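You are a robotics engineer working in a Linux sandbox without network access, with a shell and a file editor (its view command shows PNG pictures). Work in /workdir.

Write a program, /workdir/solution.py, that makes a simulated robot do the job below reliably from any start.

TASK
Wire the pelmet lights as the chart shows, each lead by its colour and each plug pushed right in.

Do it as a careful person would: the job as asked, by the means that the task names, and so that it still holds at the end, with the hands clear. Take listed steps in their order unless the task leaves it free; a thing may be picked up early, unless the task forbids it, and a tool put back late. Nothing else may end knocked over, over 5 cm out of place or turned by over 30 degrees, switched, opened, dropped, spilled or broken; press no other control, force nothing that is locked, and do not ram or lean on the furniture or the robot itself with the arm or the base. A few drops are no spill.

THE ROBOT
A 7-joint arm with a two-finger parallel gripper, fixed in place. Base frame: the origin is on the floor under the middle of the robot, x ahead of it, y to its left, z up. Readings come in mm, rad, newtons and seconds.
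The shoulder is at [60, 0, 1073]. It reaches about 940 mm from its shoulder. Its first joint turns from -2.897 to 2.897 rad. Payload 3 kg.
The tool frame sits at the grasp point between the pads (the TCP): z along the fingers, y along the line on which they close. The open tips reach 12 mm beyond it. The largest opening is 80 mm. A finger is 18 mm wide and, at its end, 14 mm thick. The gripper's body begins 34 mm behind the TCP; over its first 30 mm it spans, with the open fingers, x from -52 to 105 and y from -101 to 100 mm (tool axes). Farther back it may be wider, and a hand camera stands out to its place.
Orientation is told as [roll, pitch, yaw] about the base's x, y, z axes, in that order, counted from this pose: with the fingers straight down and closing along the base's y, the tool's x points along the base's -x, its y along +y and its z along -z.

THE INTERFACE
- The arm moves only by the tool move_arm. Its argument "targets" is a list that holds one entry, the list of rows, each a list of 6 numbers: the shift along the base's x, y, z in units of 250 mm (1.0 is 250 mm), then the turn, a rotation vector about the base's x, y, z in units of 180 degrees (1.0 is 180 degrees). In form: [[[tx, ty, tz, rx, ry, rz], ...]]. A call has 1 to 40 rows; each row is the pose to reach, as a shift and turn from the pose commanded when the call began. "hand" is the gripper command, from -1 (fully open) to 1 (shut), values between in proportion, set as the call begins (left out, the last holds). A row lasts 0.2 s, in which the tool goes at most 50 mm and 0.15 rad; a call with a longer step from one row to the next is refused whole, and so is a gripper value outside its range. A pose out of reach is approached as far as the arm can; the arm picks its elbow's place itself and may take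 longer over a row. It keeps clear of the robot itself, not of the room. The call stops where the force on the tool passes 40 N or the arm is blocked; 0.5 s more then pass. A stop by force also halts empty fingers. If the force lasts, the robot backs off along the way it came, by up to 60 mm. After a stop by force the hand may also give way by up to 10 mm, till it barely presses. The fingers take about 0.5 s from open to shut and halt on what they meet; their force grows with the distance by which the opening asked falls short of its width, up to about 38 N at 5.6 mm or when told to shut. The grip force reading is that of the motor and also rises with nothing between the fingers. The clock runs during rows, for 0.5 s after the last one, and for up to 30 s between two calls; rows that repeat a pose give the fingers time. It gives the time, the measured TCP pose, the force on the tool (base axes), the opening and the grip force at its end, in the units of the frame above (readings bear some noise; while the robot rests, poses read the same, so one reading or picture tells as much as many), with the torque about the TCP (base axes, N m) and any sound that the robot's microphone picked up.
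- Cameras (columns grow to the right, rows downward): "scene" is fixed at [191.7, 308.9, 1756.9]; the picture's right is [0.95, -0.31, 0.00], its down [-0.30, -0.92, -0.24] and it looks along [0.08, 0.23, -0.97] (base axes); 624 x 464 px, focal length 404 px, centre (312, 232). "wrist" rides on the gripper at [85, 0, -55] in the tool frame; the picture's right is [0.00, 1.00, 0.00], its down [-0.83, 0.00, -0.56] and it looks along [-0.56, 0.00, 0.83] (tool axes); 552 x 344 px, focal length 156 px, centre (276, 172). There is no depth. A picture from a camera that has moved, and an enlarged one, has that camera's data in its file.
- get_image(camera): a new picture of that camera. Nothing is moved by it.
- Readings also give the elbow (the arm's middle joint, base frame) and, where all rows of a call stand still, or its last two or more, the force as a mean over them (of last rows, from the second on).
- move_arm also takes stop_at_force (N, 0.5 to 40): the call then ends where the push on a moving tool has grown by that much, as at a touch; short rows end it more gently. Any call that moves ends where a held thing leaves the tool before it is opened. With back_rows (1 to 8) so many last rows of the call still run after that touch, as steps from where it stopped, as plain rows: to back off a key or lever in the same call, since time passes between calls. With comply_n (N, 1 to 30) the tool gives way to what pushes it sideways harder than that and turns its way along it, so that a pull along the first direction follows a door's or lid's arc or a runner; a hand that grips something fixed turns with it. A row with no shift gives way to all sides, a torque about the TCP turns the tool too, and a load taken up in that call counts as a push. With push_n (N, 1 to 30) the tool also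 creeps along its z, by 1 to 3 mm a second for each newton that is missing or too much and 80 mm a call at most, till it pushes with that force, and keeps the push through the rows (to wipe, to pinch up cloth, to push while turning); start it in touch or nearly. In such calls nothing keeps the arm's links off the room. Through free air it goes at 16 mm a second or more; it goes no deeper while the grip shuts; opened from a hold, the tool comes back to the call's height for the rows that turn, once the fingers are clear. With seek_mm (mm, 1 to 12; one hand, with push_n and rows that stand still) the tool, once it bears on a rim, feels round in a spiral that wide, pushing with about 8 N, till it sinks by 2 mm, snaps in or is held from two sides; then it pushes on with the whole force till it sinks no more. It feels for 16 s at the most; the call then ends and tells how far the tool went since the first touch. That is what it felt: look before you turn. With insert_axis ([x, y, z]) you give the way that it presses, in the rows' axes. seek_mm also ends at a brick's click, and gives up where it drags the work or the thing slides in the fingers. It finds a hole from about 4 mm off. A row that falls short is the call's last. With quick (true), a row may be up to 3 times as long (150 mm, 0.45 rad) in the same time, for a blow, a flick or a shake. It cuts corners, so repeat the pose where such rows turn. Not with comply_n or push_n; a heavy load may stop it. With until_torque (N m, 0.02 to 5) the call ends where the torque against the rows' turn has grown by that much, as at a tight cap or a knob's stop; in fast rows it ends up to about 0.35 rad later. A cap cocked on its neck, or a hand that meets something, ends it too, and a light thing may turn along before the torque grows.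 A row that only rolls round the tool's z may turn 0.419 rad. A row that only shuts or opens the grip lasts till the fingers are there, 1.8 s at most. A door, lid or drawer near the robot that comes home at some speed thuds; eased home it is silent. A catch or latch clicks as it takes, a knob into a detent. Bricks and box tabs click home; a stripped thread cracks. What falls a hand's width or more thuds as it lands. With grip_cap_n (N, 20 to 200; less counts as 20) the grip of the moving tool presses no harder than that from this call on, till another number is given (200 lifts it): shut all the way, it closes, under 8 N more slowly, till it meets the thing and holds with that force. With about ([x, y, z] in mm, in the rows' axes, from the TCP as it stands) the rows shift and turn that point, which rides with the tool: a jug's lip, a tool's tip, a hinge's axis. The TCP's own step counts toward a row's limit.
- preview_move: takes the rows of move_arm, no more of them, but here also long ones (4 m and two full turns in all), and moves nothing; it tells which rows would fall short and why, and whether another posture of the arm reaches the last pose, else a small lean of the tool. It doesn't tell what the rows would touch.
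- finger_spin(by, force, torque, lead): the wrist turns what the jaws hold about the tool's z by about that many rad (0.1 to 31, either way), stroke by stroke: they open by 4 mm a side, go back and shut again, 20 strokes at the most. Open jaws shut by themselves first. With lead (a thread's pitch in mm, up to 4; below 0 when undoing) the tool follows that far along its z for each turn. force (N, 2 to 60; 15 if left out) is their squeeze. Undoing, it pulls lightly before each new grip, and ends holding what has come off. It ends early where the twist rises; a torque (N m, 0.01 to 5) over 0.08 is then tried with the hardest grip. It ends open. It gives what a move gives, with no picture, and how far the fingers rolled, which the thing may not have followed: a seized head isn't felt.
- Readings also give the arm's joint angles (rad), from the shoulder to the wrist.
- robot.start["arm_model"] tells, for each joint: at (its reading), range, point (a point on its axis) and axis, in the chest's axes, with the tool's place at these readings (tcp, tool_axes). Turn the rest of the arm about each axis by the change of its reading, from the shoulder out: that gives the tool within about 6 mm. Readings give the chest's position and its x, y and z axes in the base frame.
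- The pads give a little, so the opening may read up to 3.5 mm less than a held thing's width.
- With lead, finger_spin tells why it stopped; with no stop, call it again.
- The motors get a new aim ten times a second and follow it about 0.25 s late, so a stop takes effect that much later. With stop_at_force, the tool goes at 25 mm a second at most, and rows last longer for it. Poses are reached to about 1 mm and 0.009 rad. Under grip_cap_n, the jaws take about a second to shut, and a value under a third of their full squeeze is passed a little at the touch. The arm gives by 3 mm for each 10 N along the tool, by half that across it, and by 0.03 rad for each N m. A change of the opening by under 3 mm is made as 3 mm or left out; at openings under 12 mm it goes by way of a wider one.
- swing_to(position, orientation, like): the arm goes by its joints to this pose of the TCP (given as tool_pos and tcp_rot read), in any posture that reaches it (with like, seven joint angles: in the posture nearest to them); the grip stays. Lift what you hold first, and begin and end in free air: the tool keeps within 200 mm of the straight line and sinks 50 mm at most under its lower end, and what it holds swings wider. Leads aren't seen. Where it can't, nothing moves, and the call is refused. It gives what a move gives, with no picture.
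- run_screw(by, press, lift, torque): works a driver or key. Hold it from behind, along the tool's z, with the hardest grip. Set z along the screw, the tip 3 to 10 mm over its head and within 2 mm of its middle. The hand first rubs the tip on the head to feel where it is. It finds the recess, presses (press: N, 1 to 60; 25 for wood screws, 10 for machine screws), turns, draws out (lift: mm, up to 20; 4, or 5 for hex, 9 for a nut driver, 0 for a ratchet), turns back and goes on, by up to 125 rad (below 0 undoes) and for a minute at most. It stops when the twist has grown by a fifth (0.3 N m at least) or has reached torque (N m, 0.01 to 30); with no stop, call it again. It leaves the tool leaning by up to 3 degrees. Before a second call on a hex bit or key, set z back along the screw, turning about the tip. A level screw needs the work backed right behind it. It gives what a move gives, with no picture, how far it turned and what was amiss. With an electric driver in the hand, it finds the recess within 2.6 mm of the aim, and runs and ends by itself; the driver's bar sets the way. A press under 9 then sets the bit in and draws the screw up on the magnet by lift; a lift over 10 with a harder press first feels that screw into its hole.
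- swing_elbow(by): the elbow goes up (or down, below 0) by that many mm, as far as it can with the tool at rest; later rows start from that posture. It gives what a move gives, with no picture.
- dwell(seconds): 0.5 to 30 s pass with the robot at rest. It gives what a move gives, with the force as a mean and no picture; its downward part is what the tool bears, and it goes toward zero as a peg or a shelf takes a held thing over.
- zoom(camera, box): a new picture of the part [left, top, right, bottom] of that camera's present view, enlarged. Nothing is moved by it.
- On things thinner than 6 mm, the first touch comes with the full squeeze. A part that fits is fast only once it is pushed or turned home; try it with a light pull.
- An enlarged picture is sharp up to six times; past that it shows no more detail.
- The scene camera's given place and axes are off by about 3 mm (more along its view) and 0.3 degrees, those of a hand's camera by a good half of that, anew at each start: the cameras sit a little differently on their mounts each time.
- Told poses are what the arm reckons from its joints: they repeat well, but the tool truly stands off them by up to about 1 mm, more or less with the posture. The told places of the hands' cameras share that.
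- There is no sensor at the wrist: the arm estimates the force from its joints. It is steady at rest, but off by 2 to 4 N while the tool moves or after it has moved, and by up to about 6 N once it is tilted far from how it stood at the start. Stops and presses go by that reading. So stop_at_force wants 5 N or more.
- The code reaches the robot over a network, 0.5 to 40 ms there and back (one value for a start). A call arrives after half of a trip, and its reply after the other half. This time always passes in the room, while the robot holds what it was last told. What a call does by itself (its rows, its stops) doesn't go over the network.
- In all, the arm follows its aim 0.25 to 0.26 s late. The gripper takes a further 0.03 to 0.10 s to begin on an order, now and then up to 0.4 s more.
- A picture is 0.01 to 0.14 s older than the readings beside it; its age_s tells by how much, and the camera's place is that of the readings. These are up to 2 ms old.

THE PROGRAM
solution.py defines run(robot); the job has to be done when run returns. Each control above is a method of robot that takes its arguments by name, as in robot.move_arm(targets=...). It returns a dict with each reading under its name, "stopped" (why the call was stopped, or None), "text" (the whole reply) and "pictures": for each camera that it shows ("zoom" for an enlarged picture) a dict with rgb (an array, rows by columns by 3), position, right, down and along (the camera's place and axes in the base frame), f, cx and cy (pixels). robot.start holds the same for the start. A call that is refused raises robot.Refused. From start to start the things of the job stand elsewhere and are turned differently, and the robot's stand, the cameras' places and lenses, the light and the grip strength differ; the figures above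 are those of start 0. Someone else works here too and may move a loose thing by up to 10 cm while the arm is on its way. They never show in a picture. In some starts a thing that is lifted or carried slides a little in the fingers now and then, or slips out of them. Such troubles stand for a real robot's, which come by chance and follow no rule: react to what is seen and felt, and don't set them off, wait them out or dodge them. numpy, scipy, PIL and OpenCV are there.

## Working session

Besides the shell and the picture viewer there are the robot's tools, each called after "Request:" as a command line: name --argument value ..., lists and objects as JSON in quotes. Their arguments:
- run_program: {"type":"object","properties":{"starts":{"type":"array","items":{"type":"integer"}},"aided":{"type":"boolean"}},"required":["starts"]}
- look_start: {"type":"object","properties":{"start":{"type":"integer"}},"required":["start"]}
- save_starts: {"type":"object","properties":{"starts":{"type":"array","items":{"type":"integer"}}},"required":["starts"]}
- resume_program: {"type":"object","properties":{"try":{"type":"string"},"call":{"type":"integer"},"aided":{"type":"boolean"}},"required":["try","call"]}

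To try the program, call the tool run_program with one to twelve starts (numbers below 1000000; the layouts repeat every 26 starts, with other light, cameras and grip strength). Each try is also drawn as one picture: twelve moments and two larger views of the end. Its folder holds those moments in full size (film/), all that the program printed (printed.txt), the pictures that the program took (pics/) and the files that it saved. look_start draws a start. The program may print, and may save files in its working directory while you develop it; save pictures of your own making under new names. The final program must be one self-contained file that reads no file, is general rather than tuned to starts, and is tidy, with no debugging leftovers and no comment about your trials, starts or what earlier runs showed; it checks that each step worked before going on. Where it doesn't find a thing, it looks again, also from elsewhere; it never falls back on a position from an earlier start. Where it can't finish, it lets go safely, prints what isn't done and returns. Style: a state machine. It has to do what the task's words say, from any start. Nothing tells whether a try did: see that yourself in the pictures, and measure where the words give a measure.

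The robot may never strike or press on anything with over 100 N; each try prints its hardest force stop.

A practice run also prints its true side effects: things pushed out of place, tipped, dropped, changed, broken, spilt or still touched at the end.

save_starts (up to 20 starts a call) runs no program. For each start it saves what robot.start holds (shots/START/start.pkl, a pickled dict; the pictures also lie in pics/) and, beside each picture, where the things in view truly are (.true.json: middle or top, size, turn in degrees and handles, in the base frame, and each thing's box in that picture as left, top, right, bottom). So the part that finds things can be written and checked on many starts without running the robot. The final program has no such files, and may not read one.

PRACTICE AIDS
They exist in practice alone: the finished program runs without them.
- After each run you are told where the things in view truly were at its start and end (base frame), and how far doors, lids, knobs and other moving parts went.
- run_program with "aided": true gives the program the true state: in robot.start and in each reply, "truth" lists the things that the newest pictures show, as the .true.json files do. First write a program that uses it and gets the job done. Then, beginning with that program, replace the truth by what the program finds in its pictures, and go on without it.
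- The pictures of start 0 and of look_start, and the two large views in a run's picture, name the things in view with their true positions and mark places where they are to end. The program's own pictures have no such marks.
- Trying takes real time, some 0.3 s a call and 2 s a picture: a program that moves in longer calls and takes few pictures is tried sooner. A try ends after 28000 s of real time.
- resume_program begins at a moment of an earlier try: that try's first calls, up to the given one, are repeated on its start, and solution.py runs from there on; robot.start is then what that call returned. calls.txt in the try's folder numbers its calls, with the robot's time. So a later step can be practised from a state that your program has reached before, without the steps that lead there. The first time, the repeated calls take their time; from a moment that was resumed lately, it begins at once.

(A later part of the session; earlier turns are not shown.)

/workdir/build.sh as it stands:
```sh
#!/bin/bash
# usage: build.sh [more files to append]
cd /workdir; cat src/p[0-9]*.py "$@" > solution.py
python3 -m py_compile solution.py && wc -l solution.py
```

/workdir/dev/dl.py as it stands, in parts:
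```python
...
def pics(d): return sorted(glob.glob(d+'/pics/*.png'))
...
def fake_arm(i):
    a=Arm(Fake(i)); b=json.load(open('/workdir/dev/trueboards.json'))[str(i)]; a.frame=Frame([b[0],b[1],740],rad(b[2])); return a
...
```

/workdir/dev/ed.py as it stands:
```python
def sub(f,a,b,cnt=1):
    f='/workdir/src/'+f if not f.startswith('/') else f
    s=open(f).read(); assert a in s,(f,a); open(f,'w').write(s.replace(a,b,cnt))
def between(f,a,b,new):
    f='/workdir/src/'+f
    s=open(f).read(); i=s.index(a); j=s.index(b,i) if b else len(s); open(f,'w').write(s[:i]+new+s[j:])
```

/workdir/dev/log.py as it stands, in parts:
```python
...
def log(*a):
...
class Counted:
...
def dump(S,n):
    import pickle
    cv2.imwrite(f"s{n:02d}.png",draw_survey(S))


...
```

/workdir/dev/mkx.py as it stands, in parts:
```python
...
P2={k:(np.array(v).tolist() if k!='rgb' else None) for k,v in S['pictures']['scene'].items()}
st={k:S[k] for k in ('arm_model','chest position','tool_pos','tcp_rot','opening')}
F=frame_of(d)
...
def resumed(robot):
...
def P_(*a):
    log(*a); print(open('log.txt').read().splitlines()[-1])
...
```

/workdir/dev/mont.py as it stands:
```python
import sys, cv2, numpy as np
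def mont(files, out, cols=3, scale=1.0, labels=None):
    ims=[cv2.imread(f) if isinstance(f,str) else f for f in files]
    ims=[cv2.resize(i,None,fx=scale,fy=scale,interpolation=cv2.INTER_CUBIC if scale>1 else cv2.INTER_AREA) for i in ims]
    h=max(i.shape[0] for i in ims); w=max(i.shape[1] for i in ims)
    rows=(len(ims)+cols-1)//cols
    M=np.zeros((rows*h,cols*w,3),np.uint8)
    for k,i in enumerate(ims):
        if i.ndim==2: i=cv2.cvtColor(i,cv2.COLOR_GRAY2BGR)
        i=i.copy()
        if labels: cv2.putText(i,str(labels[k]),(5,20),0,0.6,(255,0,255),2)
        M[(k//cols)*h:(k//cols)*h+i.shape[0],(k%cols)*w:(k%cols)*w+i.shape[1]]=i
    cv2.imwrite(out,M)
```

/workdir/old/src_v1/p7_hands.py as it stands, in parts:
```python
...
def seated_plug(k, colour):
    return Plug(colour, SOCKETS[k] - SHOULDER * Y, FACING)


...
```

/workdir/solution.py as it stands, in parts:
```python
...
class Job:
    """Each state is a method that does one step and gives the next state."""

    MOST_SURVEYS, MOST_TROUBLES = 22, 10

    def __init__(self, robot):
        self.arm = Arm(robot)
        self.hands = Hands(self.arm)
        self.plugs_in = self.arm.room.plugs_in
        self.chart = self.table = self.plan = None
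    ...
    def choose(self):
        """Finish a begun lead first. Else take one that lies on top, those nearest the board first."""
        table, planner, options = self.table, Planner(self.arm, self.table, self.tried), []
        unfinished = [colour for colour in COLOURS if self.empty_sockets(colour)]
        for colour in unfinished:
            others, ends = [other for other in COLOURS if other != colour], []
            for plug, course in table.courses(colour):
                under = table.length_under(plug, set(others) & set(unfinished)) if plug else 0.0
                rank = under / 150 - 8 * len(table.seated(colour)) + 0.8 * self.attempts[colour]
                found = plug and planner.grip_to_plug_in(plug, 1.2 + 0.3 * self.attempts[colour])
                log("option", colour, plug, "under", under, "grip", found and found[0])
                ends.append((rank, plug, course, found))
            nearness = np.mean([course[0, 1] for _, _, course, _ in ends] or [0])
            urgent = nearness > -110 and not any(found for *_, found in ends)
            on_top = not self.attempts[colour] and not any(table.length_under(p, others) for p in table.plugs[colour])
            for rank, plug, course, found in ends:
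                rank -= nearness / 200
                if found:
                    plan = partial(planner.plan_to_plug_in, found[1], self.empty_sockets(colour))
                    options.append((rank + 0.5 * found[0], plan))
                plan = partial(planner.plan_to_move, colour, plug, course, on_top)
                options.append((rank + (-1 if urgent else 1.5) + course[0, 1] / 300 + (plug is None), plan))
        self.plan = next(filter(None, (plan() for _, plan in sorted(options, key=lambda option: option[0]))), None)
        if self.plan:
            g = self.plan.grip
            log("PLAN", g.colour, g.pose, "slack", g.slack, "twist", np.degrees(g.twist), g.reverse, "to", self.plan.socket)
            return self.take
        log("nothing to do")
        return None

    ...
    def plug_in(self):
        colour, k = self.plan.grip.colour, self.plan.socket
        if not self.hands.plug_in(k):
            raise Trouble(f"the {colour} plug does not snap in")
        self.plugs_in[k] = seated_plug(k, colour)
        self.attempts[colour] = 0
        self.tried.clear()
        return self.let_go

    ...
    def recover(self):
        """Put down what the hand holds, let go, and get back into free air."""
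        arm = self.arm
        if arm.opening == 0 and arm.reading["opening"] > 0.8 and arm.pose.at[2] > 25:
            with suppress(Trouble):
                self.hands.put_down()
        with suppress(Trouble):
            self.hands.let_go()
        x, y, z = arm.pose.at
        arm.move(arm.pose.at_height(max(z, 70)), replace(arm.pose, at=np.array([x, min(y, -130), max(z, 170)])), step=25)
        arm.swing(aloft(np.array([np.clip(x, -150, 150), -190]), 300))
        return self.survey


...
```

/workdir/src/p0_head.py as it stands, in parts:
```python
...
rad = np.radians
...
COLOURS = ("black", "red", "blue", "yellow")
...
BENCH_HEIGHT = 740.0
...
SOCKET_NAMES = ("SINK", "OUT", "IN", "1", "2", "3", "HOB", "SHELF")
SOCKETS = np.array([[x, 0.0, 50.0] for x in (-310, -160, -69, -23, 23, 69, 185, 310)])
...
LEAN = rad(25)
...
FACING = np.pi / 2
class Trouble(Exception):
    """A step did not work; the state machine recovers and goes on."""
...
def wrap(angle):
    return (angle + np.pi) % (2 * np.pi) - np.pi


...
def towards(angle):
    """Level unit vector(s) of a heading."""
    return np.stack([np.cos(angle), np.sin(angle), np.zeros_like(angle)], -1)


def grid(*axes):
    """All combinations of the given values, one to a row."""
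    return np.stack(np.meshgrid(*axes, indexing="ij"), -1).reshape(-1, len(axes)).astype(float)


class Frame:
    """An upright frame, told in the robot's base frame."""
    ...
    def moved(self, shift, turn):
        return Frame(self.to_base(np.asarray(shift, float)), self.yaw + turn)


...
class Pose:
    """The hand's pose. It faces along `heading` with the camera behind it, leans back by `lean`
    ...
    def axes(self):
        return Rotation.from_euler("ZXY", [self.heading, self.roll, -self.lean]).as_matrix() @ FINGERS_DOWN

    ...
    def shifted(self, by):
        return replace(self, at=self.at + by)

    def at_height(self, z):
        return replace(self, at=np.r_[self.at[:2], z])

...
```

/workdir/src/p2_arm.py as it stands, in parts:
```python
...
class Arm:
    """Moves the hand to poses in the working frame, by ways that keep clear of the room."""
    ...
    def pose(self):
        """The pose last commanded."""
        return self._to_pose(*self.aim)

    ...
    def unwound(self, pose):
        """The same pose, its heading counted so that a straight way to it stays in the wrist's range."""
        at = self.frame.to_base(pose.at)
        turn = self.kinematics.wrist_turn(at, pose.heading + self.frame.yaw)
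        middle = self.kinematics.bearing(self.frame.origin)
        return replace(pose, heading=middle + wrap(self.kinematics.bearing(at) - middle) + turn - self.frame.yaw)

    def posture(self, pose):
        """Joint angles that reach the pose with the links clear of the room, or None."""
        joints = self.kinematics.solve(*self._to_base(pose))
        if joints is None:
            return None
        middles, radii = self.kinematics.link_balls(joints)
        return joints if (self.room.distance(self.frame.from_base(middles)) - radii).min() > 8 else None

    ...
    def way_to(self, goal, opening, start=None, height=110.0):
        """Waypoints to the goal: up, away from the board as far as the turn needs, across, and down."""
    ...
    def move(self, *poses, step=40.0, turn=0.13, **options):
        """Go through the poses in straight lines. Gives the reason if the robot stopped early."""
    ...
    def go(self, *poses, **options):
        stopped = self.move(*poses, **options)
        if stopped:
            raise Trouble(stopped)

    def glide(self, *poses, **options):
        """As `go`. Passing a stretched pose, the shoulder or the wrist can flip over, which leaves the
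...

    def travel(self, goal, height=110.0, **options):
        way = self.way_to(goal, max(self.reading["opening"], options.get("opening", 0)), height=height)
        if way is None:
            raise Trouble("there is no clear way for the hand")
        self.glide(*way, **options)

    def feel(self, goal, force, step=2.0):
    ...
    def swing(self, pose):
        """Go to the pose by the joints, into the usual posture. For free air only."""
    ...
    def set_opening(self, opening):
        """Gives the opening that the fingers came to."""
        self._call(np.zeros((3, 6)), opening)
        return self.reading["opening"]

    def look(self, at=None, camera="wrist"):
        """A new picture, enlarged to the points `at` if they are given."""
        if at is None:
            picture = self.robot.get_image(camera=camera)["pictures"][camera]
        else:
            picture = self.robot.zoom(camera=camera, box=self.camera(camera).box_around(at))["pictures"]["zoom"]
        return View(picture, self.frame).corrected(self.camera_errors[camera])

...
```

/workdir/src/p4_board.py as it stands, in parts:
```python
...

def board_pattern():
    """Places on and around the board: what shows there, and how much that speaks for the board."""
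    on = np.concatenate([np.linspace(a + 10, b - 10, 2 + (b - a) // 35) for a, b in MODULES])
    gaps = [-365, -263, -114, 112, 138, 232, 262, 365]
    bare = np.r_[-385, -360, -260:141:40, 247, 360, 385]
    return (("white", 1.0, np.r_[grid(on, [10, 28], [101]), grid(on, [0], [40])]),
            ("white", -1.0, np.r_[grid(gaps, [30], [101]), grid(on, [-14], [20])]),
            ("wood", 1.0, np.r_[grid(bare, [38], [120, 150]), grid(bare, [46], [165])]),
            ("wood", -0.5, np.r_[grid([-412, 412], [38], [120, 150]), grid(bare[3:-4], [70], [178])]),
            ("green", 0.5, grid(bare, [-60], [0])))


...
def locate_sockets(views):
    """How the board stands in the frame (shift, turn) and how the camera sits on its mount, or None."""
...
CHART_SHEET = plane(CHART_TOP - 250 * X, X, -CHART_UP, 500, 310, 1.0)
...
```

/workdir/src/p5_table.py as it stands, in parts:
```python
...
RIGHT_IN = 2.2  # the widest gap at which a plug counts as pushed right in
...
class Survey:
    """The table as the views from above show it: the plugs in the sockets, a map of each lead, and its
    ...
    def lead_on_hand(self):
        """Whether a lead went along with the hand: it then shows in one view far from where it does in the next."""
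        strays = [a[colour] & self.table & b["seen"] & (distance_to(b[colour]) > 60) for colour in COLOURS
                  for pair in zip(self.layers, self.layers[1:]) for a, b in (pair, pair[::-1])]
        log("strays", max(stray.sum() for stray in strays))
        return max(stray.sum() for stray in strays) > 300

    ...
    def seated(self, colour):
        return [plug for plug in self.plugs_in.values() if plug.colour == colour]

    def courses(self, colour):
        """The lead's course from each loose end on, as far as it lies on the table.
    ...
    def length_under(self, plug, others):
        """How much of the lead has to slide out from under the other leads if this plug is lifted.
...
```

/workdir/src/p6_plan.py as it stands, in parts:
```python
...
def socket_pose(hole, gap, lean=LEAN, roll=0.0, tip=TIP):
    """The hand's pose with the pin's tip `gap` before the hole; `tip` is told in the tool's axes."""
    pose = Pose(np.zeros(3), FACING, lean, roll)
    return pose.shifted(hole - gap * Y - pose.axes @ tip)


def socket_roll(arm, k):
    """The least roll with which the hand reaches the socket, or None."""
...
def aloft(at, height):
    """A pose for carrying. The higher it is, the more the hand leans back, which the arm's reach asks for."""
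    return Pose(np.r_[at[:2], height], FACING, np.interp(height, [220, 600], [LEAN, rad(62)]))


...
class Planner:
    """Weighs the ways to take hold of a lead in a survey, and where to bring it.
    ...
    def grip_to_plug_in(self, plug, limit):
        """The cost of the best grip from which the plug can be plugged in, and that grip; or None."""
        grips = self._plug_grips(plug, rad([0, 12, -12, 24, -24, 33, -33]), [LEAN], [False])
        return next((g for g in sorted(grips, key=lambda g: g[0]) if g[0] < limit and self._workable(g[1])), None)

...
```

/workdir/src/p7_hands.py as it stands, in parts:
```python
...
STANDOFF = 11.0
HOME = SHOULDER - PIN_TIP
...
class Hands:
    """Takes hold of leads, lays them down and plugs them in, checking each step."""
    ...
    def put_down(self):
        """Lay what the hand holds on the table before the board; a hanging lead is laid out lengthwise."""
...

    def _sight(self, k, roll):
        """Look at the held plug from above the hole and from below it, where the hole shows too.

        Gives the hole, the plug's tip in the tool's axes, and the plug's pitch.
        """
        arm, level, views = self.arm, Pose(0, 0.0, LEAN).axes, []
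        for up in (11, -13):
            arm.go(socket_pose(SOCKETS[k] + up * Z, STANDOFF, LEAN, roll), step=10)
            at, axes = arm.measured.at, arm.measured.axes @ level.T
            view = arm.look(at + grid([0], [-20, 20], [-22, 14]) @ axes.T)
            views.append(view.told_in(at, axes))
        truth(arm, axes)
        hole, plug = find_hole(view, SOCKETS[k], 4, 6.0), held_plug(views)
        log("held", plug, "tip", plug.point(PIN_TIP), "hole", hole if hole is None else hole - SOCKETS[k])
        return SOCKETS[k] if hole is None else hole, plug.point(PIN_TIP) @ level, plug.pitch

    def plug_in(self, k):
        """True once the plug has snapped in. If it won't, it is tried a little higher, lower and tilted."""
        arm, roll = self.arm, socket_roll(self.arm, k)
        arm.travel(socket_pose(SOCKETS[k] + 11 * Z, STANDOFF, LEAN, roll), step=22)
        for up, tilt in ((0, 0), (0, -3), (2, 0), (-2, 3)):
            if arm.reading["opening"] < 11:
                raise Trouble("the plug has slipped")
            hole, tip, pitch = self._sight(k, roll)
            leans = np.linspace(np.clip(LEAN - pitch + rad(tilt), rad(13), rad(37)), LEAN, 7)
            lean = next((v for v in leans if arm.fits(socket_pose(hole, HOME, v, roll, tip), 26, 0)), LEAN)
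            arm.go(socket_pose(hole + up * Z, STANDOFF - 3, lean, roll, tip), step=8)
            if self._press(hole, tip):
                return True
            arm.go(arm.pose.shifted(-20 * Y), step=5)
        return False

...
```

View /workdir/runs/016_start18/film/07_429s.png

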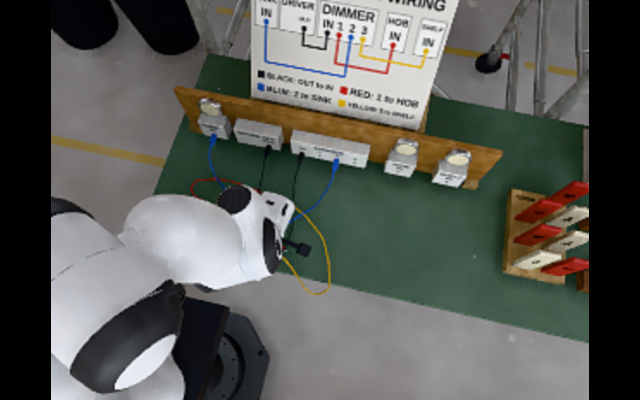

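```bash
cd /workdir && cp -r src old/src_017 && cat > src/p8_job.py <<'EOF'

# ------------------------------------------------------------------------------- the state machine

class Job:
    """Each state is a method that does one step and gives the next state."""

    MOST_SURVEYS, MOST_TROUBLES = 22, 12

    def __init__(self, robot):
        self.arm = Arm(robot)
        self.hands = Hands(self.arm)
        self.plugs_in = self.arm.room.plugs_in
        self.chart = self.table = self.plan = None
        self.after_trouble = self.find_board
        self.arm_turns = iter((None, 0.8, 0.0, -0.8, -1.6))
        self.surveys = self.troubles = self.idle_surveys = self.shakes = 0
        self.attempts = dict.fromkeys(COLOURS, 0)
        self.presses = [0] * len(SOCKETS)
        self.tried = []

    def run(self):
        state = self.find_board
        while state:
            try:
                state = state()
            except (Trouble, self.arm.robot.Refused) as trouble:
                log("TROUBLE", trouble)
                self.troubles += 1
                state = self.recover if state != self.recover else self.finish

    def find_board(self):
        """Look with both cameras. If the board doesn't show plainly, turn the arm out of the way and look again."""
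        arm = self.arm
        arm.frame = Frame()
        for turn in self.arm_turns:
            if turn is not None:
                bearing, heading = arm.kinematics.bearing(arm.pose.at), arm.pose.heading
                goal = arm.kinematics.bearing(np.array(arm.robot.start["tool_pos"])) + turn
                aside = Pose(arm.kinematics.shoulder + 380 * towards(goal), heading + goal - bearing)
                arm.move(arm.pose.at_height(OVER_ALL), aside.at_height(OVER_ALL))
            for camera in ("scene", "wrist"):
                frame, score = find_board(arm.look(camera=camera))
                if score > 1.8:
                    arm.frame = frame
                    return self.read_chart
        return self.finish

    def read_chart(self):
        arm, self.after_trouble = self.arm, self.read_chart
        for x in (None, 0, -250, 250):
            if x is not None and not arm.visit(aloft(np.array([x, -190]), 480)):
                continue
            for camera in ("scene", "wrist"):
                self.chart = read_chart(arm.look(CHART_SHEET[::100, ::124].reshape(-1, 3), camera))
                if self.chart:
                    return self.measure_sockets
        return self.find_board

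    def measure_sockets(self):
        arm, views, self.after_trouble = self.arm, [], self.measure_sockets
        for shift in (0 * X, 30 * X + 15 * Z):
            for x, y, z, turn, lean in SOCKET_VIEWS:
                if arm.visit(Pose(shift + [x, y, z], FACING + rad(turn), rad(lean)), height=140):
                    views.append(arm.look())
            found = locate_sockets(views) if views else None
            if found:
                board, arm.camera_errors["wrist"] = found
                arm.frame = arm.frame.moved(board[:3], board[3])
                log("FRAME", str([float(v) for v in (*arm.frame.origin, arm.frame.yaw)]))
                log("CAM", str(arm.camera_errors["wrist"].tolist()))
                log(self.chart)
                return self.survey
        return self.find_board

    def survey(self):
        """Look at the whole table, from other places if the last survey showed nothing to do."""
        arm, views, self.after_trouble = self.arm, [], self.survey
        self.surveys += 1
        offset = (0, 35, -35)[self.idle_surveys % 3]
        for x in np.array([200, 0, -200]) * np.sign(arm.pose.at[0] + 0.01):
            arm.travel(Pose(np.array([x + offset, -122, 290.0]), FACING, rad(-15)))
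            views.append(arm.look(np.r_[grid([x - 260, x + 260], [-335], [0]), grid([x], [10], [60])]))
        self.table = Survey(views, self.chart, self.plugs_in)
        log("SURVEY", self.surveys, *[p for c in COLOURS for p in self.table.plugs[c]])
        log("gaps", self.table.gaps)
        dump(self.table, self.surveys)
        if self.table.lead_on_hand() and self.shakes < 3:
            return self.shake_off
        self.shakes = 0
        self.plugs_in.clear()
        self.plugs_in.update(self.table.plugs_in)
        if not self.unfinished_sockets() or self.surveys >= self.MOST_SURVEYS:
            return self.finish
        return self.press_home if self.sockets_to_press() else self.choose

    def empty_sockets(self, colour):
        return [k for k, wanted in enumerate(self.chart) if wanted == colour and k not in self.plugs_in]

    def unfinished_sockets(self):
        return [k for k in range(len(SOCKETS)) if k not in self.plugs_in or self.table.gaps[k] >= RIGHT_IN]

    def sockets_to_press(self):
        return [k for k in self.unfinished_sockets() if k in self.plugs_in and self.presses[k] < 3]

    def choose(self):
        """Finish a begun lead first. Else take one that lies on top, those nearest the board first."""
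        table, planner, options = self.table, Planner(self.arm, self.table, self.tried), []
        unfinished = [colour for colour in COLOURS if self.empty_sockets(colour)]
        for colour in unfinished:
            others, ends = [other for other in COLOURS if other != colour], []
            for plug, course in table.courses(colour):
                under = table.length_under(plug, set(others) & set(unfinished)) if plug else 0.0
                rank = under / 150 - 8 * len(table.seated(colour)) + 0.8 * self.attempts[colour]
                found = plug and planner.grip_to_plug_in(plug, 1.2 + 0.3 * self.attempts[colour])
                log("option", colour, plug, "under", under, "grip", found and found[0])
                ends.append((rank, plug, course, found))
            nearness = np.mean([course[0, 1] for _, _, course, _ in ends] or [0])
            urgent = nearness > -110 and not any(found for *_, found in ends)
            on_top = not self.attempts[colour] and not any(table.length_under(p, others) for p in table.plugs[colour])
            for rank, plug, course, found in ends:
                rank -= nearness / 200
                if found:
                    plan = partial(planner.plan_to_plug_in, found[1], self.empty_sockets(colour))
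                    options.append((rank + 0.5 * found[0], plan))
                plan = partial(planner.plan_to_move, colour, plug, course, on_top)
                options.append((rank + (-1 if urgent else 1.5) + course[0, 1] / 300 + (plug is None), plan))
        self.plan = next(filter(None, (plan() for _, plan in sorted(options, key=lambda option: option[0]))), None)
        if self.plan:
            g = self.plan.grip
            log("PLAN", g.colour, g.pose, "slack", g.slack, "twist", np.degrees(g.twist), g.reverse, "to", self.plan.socket)
            self.idle_surveys = 0
            return self.take
        log("nothing to do")
        self.idle_surveys += 1
        self.tried.clear()
        return self.survey if self.idle_surveys < 4 else self.finish

    def take(self):
        self.tried.append(self.plan.grip.pose)
        self.attempts[self.plan.grip.colour] += 1
        self.hands.take(self.plan.grip)
        return self.carry

    def carry(self):
        self.hands.carry(self.plan)
        return self.let_go if self.plan.socket is None else self.plug_in

    def plug_in(self):
        colour, k = self.plan.grip.colour, self.plan.socket
        if not self.hands.plug_in(k):
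            raise Trouble(f"the {colour} plug does not snap in")
        self.plugs_in[k] = seated_plug(k, colour)
        self.attempts[colour] = 0
        self.tried.clear()
        return self.let_go

    def press_home(self):
        k = self.sockets_to_press()[0]
        self.presses[k] += 1
        log("PRESS", k)
        self.hands.press_home(k, self.table.gaps[k])
        return self.let_go

    def let_go(self):
        self.hands.let_go()
        return self.survey

    def shake_off(self):
        self.shakes += 1
        log("SHAKE")
        self.hands.shake_off()
        return self.survey

    def recover(self):
        """Put down what the hand holds, let go, and get back into free air."""
        arm = self.arm
        if self.after_trouble != self.find_board:
            if arm.opening == 0 and arm.reading["opening"] > 0.8 and arm.pose.at[2] > 25:
                with suppress(Trouble):
                    self.hands.put_down()
            with suppress(Trouble):
                self.hands.let_go()
            self.hands.withdraw()
        return self.after_trouble if self.troubles < self.MOST_TROUBLES else self.finish

    def finish(self):
        if self.table is None:
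            print("Not done: no lead is wired, as the board, its chart or the table could not be made out.")
            return None
        for k in self.unfinished_sockets():
            fault = "is not pushed right into" if k in self.plugs_in else "is missing from"
            print(f"Not done: the {self.chart[k]} plug {fault} socket {SOCKET_NAMES[k]}.")
        if not self.unfinished_sockets():
            print("All leads are wired as the chart shows, and each plug is right in.")
        return None


def run(robot):
    Job(Counted(robot)).run()
EOF
python3 - <<'EOF'
exec(open('/workdir/dev/ed.py').read())
sub('p2_arm.py','''        middle = self.kinematics.bearing(self.frame.origin)
        return replace(pose, heading=middle + wrap(self.kinematics.bearing(at) - middle) + turn - self.frame.yaw)''',
'''        return replace(pose, heading=self.kinematics.bearing(at) + turn - self.frame.yaw)''')
sub('p2_arm.py','''    def travel(self, goal, height=110.0, **options):
        way = self.way_to(goal, max(self.reading["opening"], options.get("opening", 0)), height=height)
        if way is None:
            raise Trouble("there is no clear way for the hand")
        self.glide(*way, **options)
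''','''    def visit(self, goal, height=110.0, **options):
        """Go to the goal by a clear way. False if there is none."""
        way = self.way_to(goal, max(self.reading["opening"], options.get("opening", 0)), height=height)
        if way:
            self.glide(*way, **options)
        return bool(way)

    def travel(self, goal, **options):
        if not self.visit(goal, **options):
            raise Trouble("there is no clear way for the hand")
''')
sub('p4_board.py','''def board_pattern():''','''OVER_ALL = BENCH_HEIGHT + 510  # a height at which the hand clears all that stands on the bench
# Where the hand looks at the sockets from: x, y, z, and its turn and lean in degrees.
SOCKET_VIEWS = ((-170, -130, 130, 0, 25), (-60, -150, 140, 55, 10), (-110, -120, 170, 0, -20),
                (110, -120, 170, 0, -20), (60, -150, 140, -55, 10), (170, -130, 130, 0, 25))


def board_pattern():''')
sub('p7_hands.py','''    def _sight(self, k, roll):''','''    def withdraw(self):
        """Get away from the table and the board, into free air and the usual posture."""
        arm = self.arm
        x, y, z = arm.pose.at
        arm.move(arm.pose.at_height(max(z, 70)), replace(arm.pose, at=np.array([x, min(y, -130), max(z, 170)])), step=25)
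        arm.swing(aloft(np.array([np.clip(x, -150, 150), -190]), 300))

    def shake_off(self):
        pass

    def _sight(self, k, roll):''')
EOF
cat > dev/e1.py <<'EOF'
def shot(a):
    a.look(a.pose.at+grid([-170,170],[-170,170],[-100,200]),'scene'); a.look()
def run(robot):
    job=resumed(robot); a=job.arm
    P_(a.pose,a.reading['opening'])
    shot(a)
    a.glide(Pose(np.array([0,-190,300.]),FACING,rad(0))); shot(a)
    a.glide(Pose(np.array([0,-190,300.]),FACING,rad(50))); shot(a)
EOF
python3 dev/mkx.py 016_start18 dev/e1.py
```

```text
1671 solution.py
```

Request:
resume_program --try "016_start18" --call 189 --aided true

```text
start 18: the program ran to its end; ended at 398 s after 10 calls; force stops 0; side effects: pl yellow lead is still touched; picture: runs/020_start18/film.png
truly, at the start (base frame, mm): black lead middle [593.0, 571.0, 743.0]; black plug middle [450.0, 530.0, 747.0], turned -133.0 degrees; black plug middle [430.0, 571.0, 747.0], turned -173.0 degrees; red lead middle [93.0, 389.0, 743.0]; red plug middle [262.0, 385.0, 747.0], turned -175.0 degrees; red plug middle [236.0, 427.0, 747.0], turned -136.0 degrees; blue lead middle [533.0, 437.0, 743.0]; blue plug middle [385.0, 380.0, 747.0], turned -86.0 degrees; blue plug middle [374.0, 425.0, 747.0], turned -72.0 degrees; yellow lead middle [77.0, 479.0, 743.0]; yellow plug middle [216.0, 558.0, 747.0], turned 17.0 degrees; yellow plug middle [187.0, 593.0, 747.0], turned 128.0 degrees
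truly, at the end (base frame, mm): black lead middle [223.0, 465.0, 765.0]; black plug middle [165.0, 619.0, 790.0], turned 85.0 degrees; black plug middle [256.0, 618.0, 790.0], turned -180.0 degrees; blue lead middle [188.0, 489.0, 763.0]; blue plug middle [15.0, 619.0, 790.0], turned 83.0 degrees; blue plug middle [348.0, 620.0, 790.0], turned 112.0 degrees; yellow lead middle [267.0, 395.0, 922.0]; yellow plug middle [334.0, 461.0, 954.0], turned 54.0 degrees; wiring chart middle [319.0, 805.0, 1013.0], turned 0.0 degrees
[1] (-200.3,-121.8,290.1 h91 l-15 r-0) 23.60
```

```bash
cd /workdir; ls runs/020_start18/pics runs/020_start18/film; python3 - <<'EOF'
exec(open('/workdir/dev/dl.py').read())
fs=pics('/workdir/runs/020_start18')[-6:]
ims=[cv2.resize(cv2.imread(f),(600,420)) for f in fs]
cv2.imwrite('/workdir/dev/m0.png',np.vstack([np.hstack(ims[0::2]),np.hstack(ims[1::2])]))
EOF
```

```text
runs/020_start18/film:
00_0s.png
01_19s.png
02_43s.png
03_61s.png
04_87s.png
05_107s.png
06_135s.png
07_181s.png
08_231s.png
09_273s.png
10_345s.png
11_398s.png

runs/020_start18/pics:
227_zoom.json
227_zoom.png
228_wrist.json
228_wrist.png
231_zoom.json
231_zoom.png
232_wrist.json
232_wrist.png
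234_zoom.json
234_zoom.png
235_wrist.json
235_wrist.png
```

View /workdir/dev/m0.png

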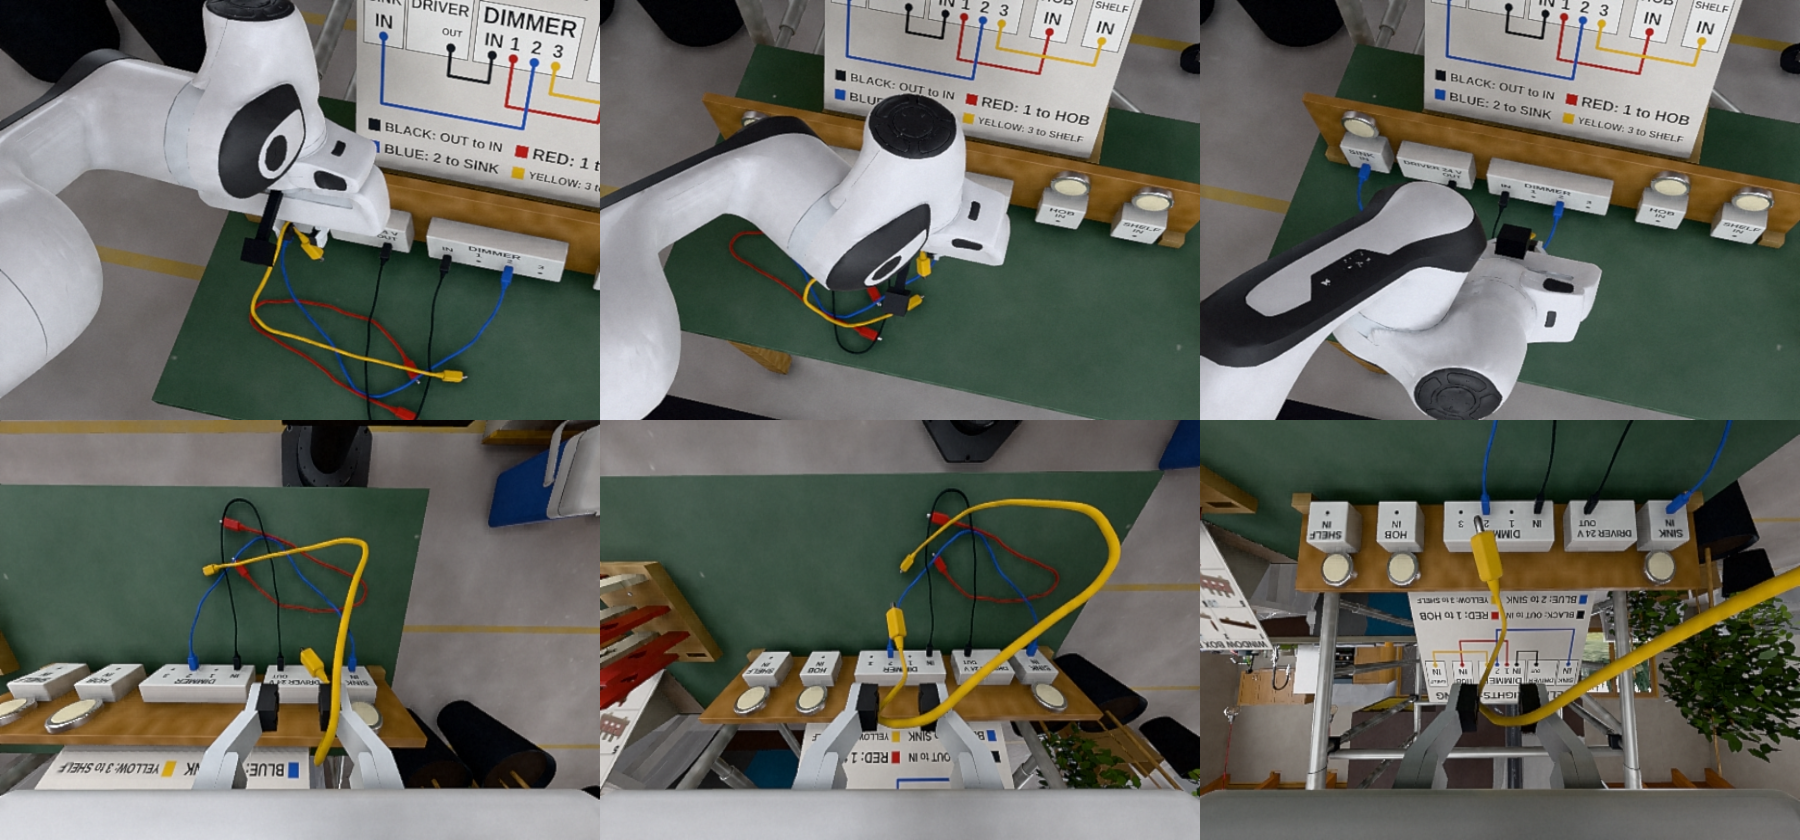

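```bash
cd /workdir && cat > dev/e1.py <<'EOF'
def run(robot):
    job=resumed(robot); a=job.arm
    a.look()
    a.set_opening(80); a.look()
    p=Pose(np.array([-100,-170,170.]),FACING,0.0)
    a.glide(p); a.look()
    a.go(replace(p,roll=rad(35))); a.look()
    a.go(replace(p,roll=rad(-35))); a.look()
    a.go(p.at_height(290)); a.look()
EOF
python3 dev/mkx.py 016_start18 dev/e1.py
cat > dev/last.py <<'EOF'
exec(open('/workdir/dev/dl.py').read())
d=sorted(glob.glob('/workdir/runs/0*'))[-1] if len(sys.argv)<4 else '/workdir/runs/'+sys.argv[3]
fs=pics(d); sc=float(sys.argv[1]); cols=int(sys.argv[2])
mont(fs,'/workdir/dev/m0.png',cols,sc,labels=[os.path.basename(f)[:3] for f in fs])
EOF
```

```text
1672 solution.py
```

Request:
resume_program --try "016_start18" --call 189

```text
start 18: the program ran to its end; ended at 403 s after 12 calls; force stops 0; side effects: none; picture: runs/021_start18/film.png
truly, at the start (base frame, mm): black lead middle [593.0, 571.0, 743.0]; black plug middle [450.0, 530.0, 747.0], turned -133.0 degrees; black plug middle [430.0, 571.0, 747.0], turned -173.0 degrees; red lead middle [93.0, 389.0, 743.0]; red plug middle [262.0, 385.0, 747.0], turned -175.0 degrees; red plug middle [236.0, 427.0, 747.0], turned -136.0 degrees; blue lead middle [533.0, 437.0, 743.0]; blue plug middle [385.0, 380.0, 747.0], turned -86.0 degrees; blue plug middle [374.0, 425.0, 747.0], turned -72.0 degrees; yellow lead middle [77.0, 479.0, 743.0]; yellow plug middle [216.0, 558.0, 747.0], turned 17.0 degrees; yellow plug middle [187.0, 593.0, 747.0], turned 128.0 degrees
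truly, at the end (base frame, mm): black lead middle [223.0, 465.0, 765.0]; black plug middle [165.0, 619.0, 790.0], turned 84.0 degrees; black plug middle [256.0, 618.0, 790.0], turned -180.0 degrees; red lead middle [107.0, 473.0, 743.0]; red plug middle [253.0, 382.0, 747.0], turned 43.0 degrees; red plug middle [244.0, 452.0, 747.0], turned 48.0 degrees; blue lead middle [188.0, 489.0, 762.0]; blue plug middle [15.0, 619.0, 790.0], turned 83.0 degrees; blue plug middle [348.0, 620.0, 790.0], turned 112.0 degrees; yellow lead middle [139.0, 461.0, 762.0]; yellow plug middle [307.0, 456.0, 751.0], turned 23.0 degrees; yellow plug middle [199.0, 483.0, 750.0], turned 0.0 degrees; wiring chart middle [319.0, 805.0, 1013.0], turned 0.0 degrees
```

```bash
cd /workdir && python3 dev/last.py 0.9 3
```

```text
(no output)
```

View /workdir/dev/m0.png

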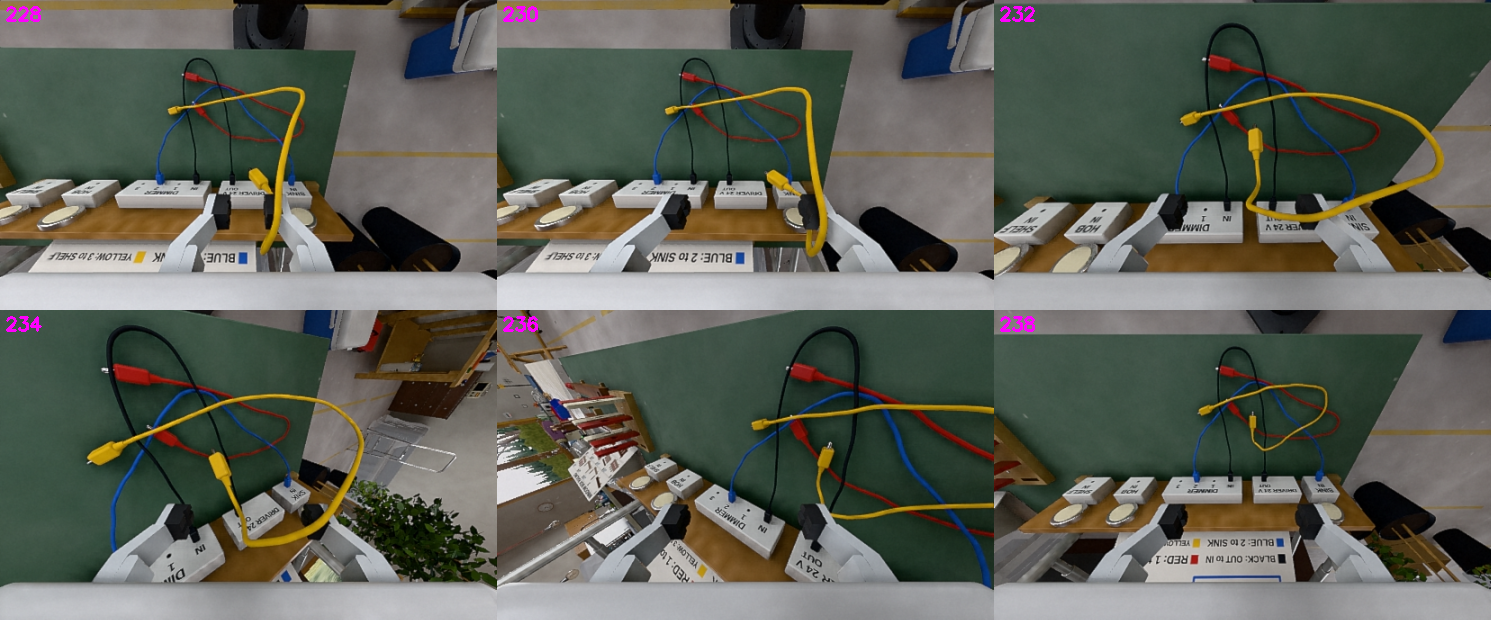

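```bash
cd /workdir && python3 - <<'EOF'
exec(open('/workdir/dev/ed.py').read())
sub('p7_hands.py','''    def shake_off(self):
        pass
''','''    def shake_off(self):
        """A cable can ride on a finger's sloping inner side; it slides off as the open hand tips each way."""
        level = Pose(np.array([np.clip(self.arm.pose.at[0], -100, 100), -180, 125]), FACING)
        for roll in rad([0, 42, -42, 0]):
            self.arm.visit(replace(level, roll=roll), opening=80)
''')
sub('p7_hands.py','''            arm.go(socket_pose(hole + up * Z, STANDOFF - 3, lean, roll, tip), step=8)
''','''            if abs(lean + pitch - LEAN) > rad(9):
                raise Trouble("the plug sits askew in the fingers")
            arm.go(socket_pose(hole + up * Z, STANDOFF - 3, lean, roll, tip), step=8)
''')
EOF
cat > dev/t_reach.py <<'EOF'
exec(open('/workdir/dev/dl.py').read())
for i in range(26):
    a=fake_arm(i); out=[]
    prev=a.pose; ok=''
    for x,y,z,t,l in SOCKET_VIEWS:
        p=Pose(np.array([x,y,z],float),FACING+rad(t),rad(l)); w=a.way_to(p,80,start=prev,height=140); ok+='.' if w else 'X'; prev=p if w else prev
    ok+=' '
    for off in (0,35,-35):
      for x in (200,0,-200):
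        p=Pose(np.array([x+off,-122,290.]),FACING,rad(-15)); w=a.way_to(p,80,start=prev); ok+='.' if w else 'X'; prev=p if w else prev
    ok+=' shake '
    for x in (-100,100):
      for r in (0,42,-42,0):
        p=Pose(np.array([x,-180,125.]),FACING,0,rad(r)); w=a.way_to(p,80,start=prev); ok+='.' if w else 'X'; prev=p if w else prev
    ok+=' chart '
    for x in (0,-250,250):
        p=aloft(np.array([x,-190]),480); w=a.way_to(p,80,start=a.pose); ok+='.' if w else 'X'
    ok+=' press '
    rolls=[socket_roll(a,k) for k in range(8)]
    for k in range(8):
        if rolls[k] is None: ok+='N'; continue
        a.room.plugs_in.update({j:seated_plug(j,'red') for j in range(8)})
        pose=socket_pose(SOCKETS[k],HOME+5,LEAN,rolls[k])
        ok+='.' if a.way_to(pose.shifted(-35*pose.axes[:,2]),26,start=prev) else 'X'
        a.room.plugs_in.clear()
    ok+=' plug '
    for k in range(8):
        if rolls[k] is None: ok+='N'; continue
        a.room.plugs_in.update({j:seated_plug(j,'red') for j in range(8) if j!=k})
        ok+='.' if socket_roll(a,k) is not None and a.way_to(socket_pose(SOCKETS[k]+11*Z,STANDOFF,LEAN,rolls[k]),14,start=aloft(SOCKETS[k]-90*Y,140)) else 'X'
        a.room.plugs_in.clear()
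    print(i,ok,[None if r is None else round(np.degrees(r)) for r in rolls])
EOF
time python3 dev/t_reach.py
```

```text
0 ...... ......... shake ........ chart ... press ........ plug ........ [0, 0, 0, 0, 0, 0, 0, -7]
1 ...... ......... shake ........ chart ... press ........ plug ........ [0, 0, 0, 0, 0, 0, 0, 0]
2 ...... ......... shake ........ chart ... press ........ plug ........ [0, 0, 0, 0, 0, 0, 0, 0]
3 ...... ........X shake ........ chart ... press ........ plug ........ [26, 0, 0, 0, 0, 0, 0, 0]
4 ...... ......... shake ........ chart ... press ........ plug ........ [0, 0, 0, 0, 0, 0, 0, -7]
5 ...... ......... shake ........ chart ... press ........ plug ........ [0, 0, 0, 0, 0, 0, 0, 0]
6 ...... ......... shake ........ chart ... press ........ plug ........ [0, 0, 0, 0, 0, 0, 0, -7]
7 ...... ......... shake ........ chart ... press ........ plug ........ [0, 0, 0, 0, 0, 0, 0, -7]
8 ...... ......... shake ........ chart ... press ........ plug ........ [0, 0, 0, 0, 0, 0, 0, 0]
9 ...... ......... shake ........ chart ... press ........ plug ........ [0, 0, 0, 0, 0, 0, 0, 0]
10 ...... ......... shake ........ chart ... press ........ plug ........ [0, 0, 0, 0, 0, 0, 0, -7]
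11 ...... ......... shake ........ chart ... press ........ plug ........ [0, 0, 0, 0, 0, 0, 0, 0]
12 ...... ......... shake ........ chart ... press ........ plug ........ [0, 0, 0, 0, 0, 0, 0, -7]
13 ...... ......... shake ........ chart ... press ........ plug ........ [0, 0, 0, 0, 0, 0, 0, -7]
14 ...... ......... shake ........ chart ... press ........ plug ........ [0, 0, 0, 0, 0, 0, 0, 0]
15 ...... ......... shake ........ chart ... press ........ plug ........ [0, 0, 0, 0, 0, 0, 0, 0]
16 ...... ......... shake ........ chart ... press ........ plug ........ [0, 0, 0, 0, 0, 0, 0, 0]
17 ...... ......... shake ........ chart ... press ........ plug ........ [0, 0, 0, 0, 0, 0, 0, 0]
18 ...... ......... shake ........ chart ... press ........ plug ........ [0, 0, 0, 0, 0, 0, 0, -7]
19 ...... ......... shake ........ chart ... press ........ plug ........ [0, 0, 0, 0, 0, 0, 0, -7]
20 ...... ......... shake ........ chart ... press ........ plug ........ [0, 0, 0, 0, 0, 0, 0, -7]
21 ...... ......... shake ........ chart ... press ........ plug ........ [0, 0, 0, 0, 0, 0, 0, -7]
22 ...... ......... shake ........ chart ... press ........ plug ........ [0, 0, 0, 0, 0, 0, 0, 0]
23 ...... ......... shake ........ chart ... press ........ plug ........ [0, 0, 0, 0, 0, 0, 0, 0]
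24 ...... ......... shake ........ chart ... press ........ plug ........ [0, 0, 0, 0, 0, 0, 0, 0]
25 ...... ......... shake ........ chart ... press ........ plug ........ [0, 0, 0, 0, 0, 0, 0, 0]
real	0m16.817s
user	0m16.894s
sys	0m0.072s
```

```bash
cd /workdir && python3 - <<'EOF'
exec(open('/workdir/dev/ed.py').read())
sub('p8_job.py','''        offset = (0, 35, -35)[self.idle_surveys % 3]
        for x in np.array([200, 0, -200]) * np.sign(arm.pose.at[0] + 0.01):
            arm.travel(Pose(np.array([x + offset, -122, 290.0]), FACING, rad(-15)))''','''        places = ((200, 0, -200), (165, 35, -165), (185, -35, -185))[self.idle_surveys % 3]
        for x in places if arm.pose.at[0] > 0 else places[::-1]:
            arm.travel(Pose(np.array([x, -122, 290.0]), FACING, rad(-15)))''')
EOF
./build.sh dev/log.py; python3 -m pyflakes solution.py 2>&1 | head
```

```text
1646 solution.py
python3.13: No module named pyflakes
```

Request:
run_program --starts '[3,15,1,5]' --aided true

```text
start 3: the program ran to its end; ended at 1137 s after 523 calls; force stops 0; side effects: none; picture: runs/022_start3/film.png
truly, at the start (base frame, mm): black lead middle [580.0, 122.0, 743.0]; black plug middle [585.0, 285.0, 747.0], turned 66.0 degrees; black plug middle [625.0, 262.0, 747.0], turned -14.0 degrees; red lead middle [413.0, 560.0, 743.0]; red plug middle [436.0, 402.0, 747.0], turned -177.0 degrees; red plug middle [480.0, 415.0, 747.0], turned -164.0 degrees; blue lead middle [572.0, 27.0, 743.0]; blue plug middle [533.0, 182.0, 747.0], turned 172.0 degrees; blue plug middle [579.0, 186.0, 747.0], turned -163.0 degrees; yellow lead middle [568.0, 539.0, 743.0]; yellow plug middle [532.0, 383.0, 747.0], turned 173.0 degrees; yellow plug middle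 [578.0, 380.0, 747.0], turned 18.0 degrees; fir board middle [515.0, -195.0, 824.0], turned -90.0 degrees; heart board middle [575.0, -195.0, 824.0], turned -90.0 degrees; heart board middle [515.0, -265.0, 824.0], turned -90.0 degrees; heart board middle [635.0, -195.0, 824.0], turned -90.0 degrees
truly, at the end (base frame, mm): black lead middle [523.0, 431.0, 759.0]; black plug middle [670.0, 485.0, 790.0], turned -2.0 degrees; black plug middle [670.0, 394.0, 790.0], turned -133.0 degrees; red lead middle [533.0, 256.0, 755.0]; red plug middle [670.0, 140.0, 790.0], turned -146.0 degrees; red plug middle [670.0, 348.0, 790.0], turned -89.0 degrees; blue lead middle [544.0, 467.0, 760.0]; blue plug middle [670.0, 635.0, 790.0], turned 89.0 degrees; blue plug middle [669.0, 302.0, 790.0], turned -141.0 degrees; yellow lead middle [531.0, 130.0, 758.0]; yellow plug middle [670.0, 15.0, 790.0], turned 90.0 degrees; yellow plug middle [670.0, 256.0, 790.0], turned -168.0 degrees; wiring chart middle [860.0, 317.0, 1013.0], turned -89.0 degrees; heart board middle [575.0, -195.0, 824.0], turned -90.0 degrees; fir board middle [515.0, -195.0, 824.0], turned -90.0 degrees; heart board middle [635.0, -195.0, 824.0], turned -90.0 degrees
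All leads are wired as the chart shows, and each plug is right in.

start 15: the program ran to its end; ended at 935 s after 434 calls; force stops 0; side effects: none; picture: runs/022_start15/film.png
truly, at the start (base frame, mm): black lead middle [655.0, 93.0, 743.0]; black plug middle [550.0, 213.0, 747.0], turned -120.0 degrees; black plug middle [588.0, 238.0, 747.0], turned 35.0 degrees; red lead middle [316.0, 351.0, 743.0]; red plug middle [432.0, 236.0, 747.0], turned 105.0 degrees; red plug middle [453.0, 278.0, 747.0], turned -66.0 degrees; blue lead middle [576.0, 61.0, 743.0]; blue plug middle [448.0, 156.0, 747.0], turned -144.0 degrees; blue plug middle [481.0, 189.0, 747.0], turned -130.0 degrees; yellow lead middle [304.0, 455.0, 743.0]; yellow plug middle [440.0, 388.0, 747.0], turned -33.0 degrees; yellow plug middle [467.0, 422.0, 747.0], turned 167.0 degrees; wiring chart middle [731.0, 483.0, 1013.0], turned -45.0 degrees
truly, at the end (base frame, mm): black lead middle [412.0, 322.0, 758.0]; black plug middle [484.0, 463.0, 790.0], turned 16.0 degrees; black plug middle [548.0, 399.0, 790.0], turned 80.0 degrees; red lead middle [547.0, 228.0, 780.0]; red plug middle [728.0, 219.0, 790.0], turned -119.0 degrees; red plug middle [581.0, 366.0, 790.0], turned 135.0 degrees; blue lead middle [405.0, 357.0, 762.0]; blue plug middle [378.0, 569.0, 790.0], turned 33.0 degrees; blue plug middle [613.0, 334.0, 790.0], turned 51.0 degrees; yellow lead middle [634.0, 112.0, 757.0]; yellow plug middle [817.0, 131.0, 790.0], turned -88.0 degrees; yellow plug middle [646.0, 301.0, 790.0], turned -114.0 degrees; wiring chart middle [731.0, 483.0, 1013.0], turned -45.0 degrees; heart board middle [898.0, -85.0, 824.0], turned -45.0 degrees; fir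 board middle [856.0, -127.0, 824.0], turned -45.0 degrees; heart board middle [940.0, -42.0, 824.0], turned -45.0 degrees
All leads are wired as the chart shows, and each plug is right in.

start 1: the program ran to its end; ended at 1029 s after 484 calls; force stops 0; side effects: none; picture: runs/022_start1/film.png
truly, at the start (base frame, mm): black lead middle [691.0, 159.0, 743.0]; black plug middle [548.0, 230.0, 747.0], turned -98.0 degrees; black plug middle [575.0, 268.0, 747.0], turned 57.0 degrees; red lead middle [304.0, 315.0, 743.0]; red plug middle [439.0, 231.0, 747.0], turned 78.0 degrees; red plug middle [458.0, 273.0, 747.0], turned -112.0 degrees; blue lead middle [622.0, 88.0, 743.0]; blue plug middle [480.0, 161.0, 747.0], turned -134.0 degrees; blue plug middle [507.0, 198.0, 747.0], turned -120.0 degrees; yellow lead middle [395.0, 414.0, 743.0]; yellow plug middle [498.0, 292.0, 747.0], turned -134.0 degrees; yellow plug middle [528.0, 326.0, 747.0], turned 71.0 degrees; wiring chart middle [731.0, 483.0, 1013.0], turned -45.0 degrees
truly, at the end (base frame, mm): black lead middle [420.0, 313.0, 757.0]; black plug middle [484.0, 463.0, 790.0], turned 45.0 degrees; black plug middle [548.0, 399.0, 790.0], turned 54.0 degrees; red lead middle [552.0, 226.0, 772.0]; red plug middle [728.0, 219.0, 790.0], turned -45.0 degrees; red plug middle [581.0, 366.0, 790.0], turned 44.0 degrees; blue lead middle [419.0, 375.0, 766.0]; blue plug middle [613.0, 334.0, 790.0], turned 99.0 degrees; blue plug middle [378.0, 569.0, 790.0], turned 14.0 degrees; yellow lead middle [627.0, 117.0, 758.0]; yellow plug middle [815.0, 130.0, 790.0], turned -126.0 degrees; yellow plug middle [646.0, 301.0, 790.0], turned -140.0 degrees; wiring chart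 middle [731.0, 483.0, 1013.0], turned -45.0 degrees; heart board middle [898.0, -85.0, 824.0], turned -45.0 degrees; fir board middle [856.0, -127.0, 824.0], turned -45.0 degrees; heart board middle [940.0, -42.0, 824.0], turned -45.0 degrees
All leads are wired as the chart shows, and each plug is right in.

start 5: the program ran to its end; ended at 1055 s after 476 calls; force stops 0; side effects: none; picture: runs/022_start5/film.png
truly, at the start (base frame, mm): black lead middle [511.0, 555.0, 743.0]; black plug middle [369.0, 482.0, 747.0], turned -44.0 degrees; black plug middle [354.0, 526.0, 747.0], turned 110.0 degrees; red lead middle [110.0, 383.0, 743.0]; red plug middle [268.0, 361.0, 747.0], turned 50.0 degrees; red plug middle [268.0, 407.0, 747.0], turned -131.0 degrees; blue lead middle [578.0, 335.0, 743.0]; blue plug middle [419.0, 338.0, 747.0], turned -108.0 degrees; blue plug middle [426.0, 384.0, 747.0], turned -94.0 degrees; yellow lead middle [30.0, 448.0, 743.0]; yellow plug middle [184.0, 487.0, 747.0], turned -106.0 degrees; yellow plug middle [167.0, 529.0, 747.0], turned 146.0 degrees
truly, at the end (base frame, mm): black lead middle [234.0, 427.0, 758.0]; black plug middle [165.0, 570.0, 790.0], turned -27.0 degrees; black plug middle [256.0, 570.0, 790.0], turned -96.0 degrees; red lead middle [403.0, 424.0, 775.0]; red plug middle [302.0, 570.0, 790.0], turned -2.0 degrees; red plug middle [510.0, 569.0, 790.0], turned -180.0 degrees; blue lead middle [183.0, 471.0, 760.0]; blue plug middle [348.0, 570.0, 790.0], turned 126.0 degrees; blue plug middle [15.0, 570.0, 790.0], turned 13.0 degrees; yellow lead middle [489.0, 436.0, 757.0]; yellow plug middle [635.0, 570.0, 790.0], turned -50.0 degrees; yellow plug middle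 [394.0, 570.0, 790.0], turned -86.0 degrees; wiring chart middle [330.0, 756.0, 1013.0], turned 0.0 degrees; heart board middle [845.0, 475.0, 824.0], turned 0.0 degrees; fir board middle [845.0, 415.0, 824.0], turned 0.0 degrees; heart board middle [845.0, 535.0, 824.0], turned 0.0 degrees
All leads are wired as the chart shows, and each plug is right in.
```

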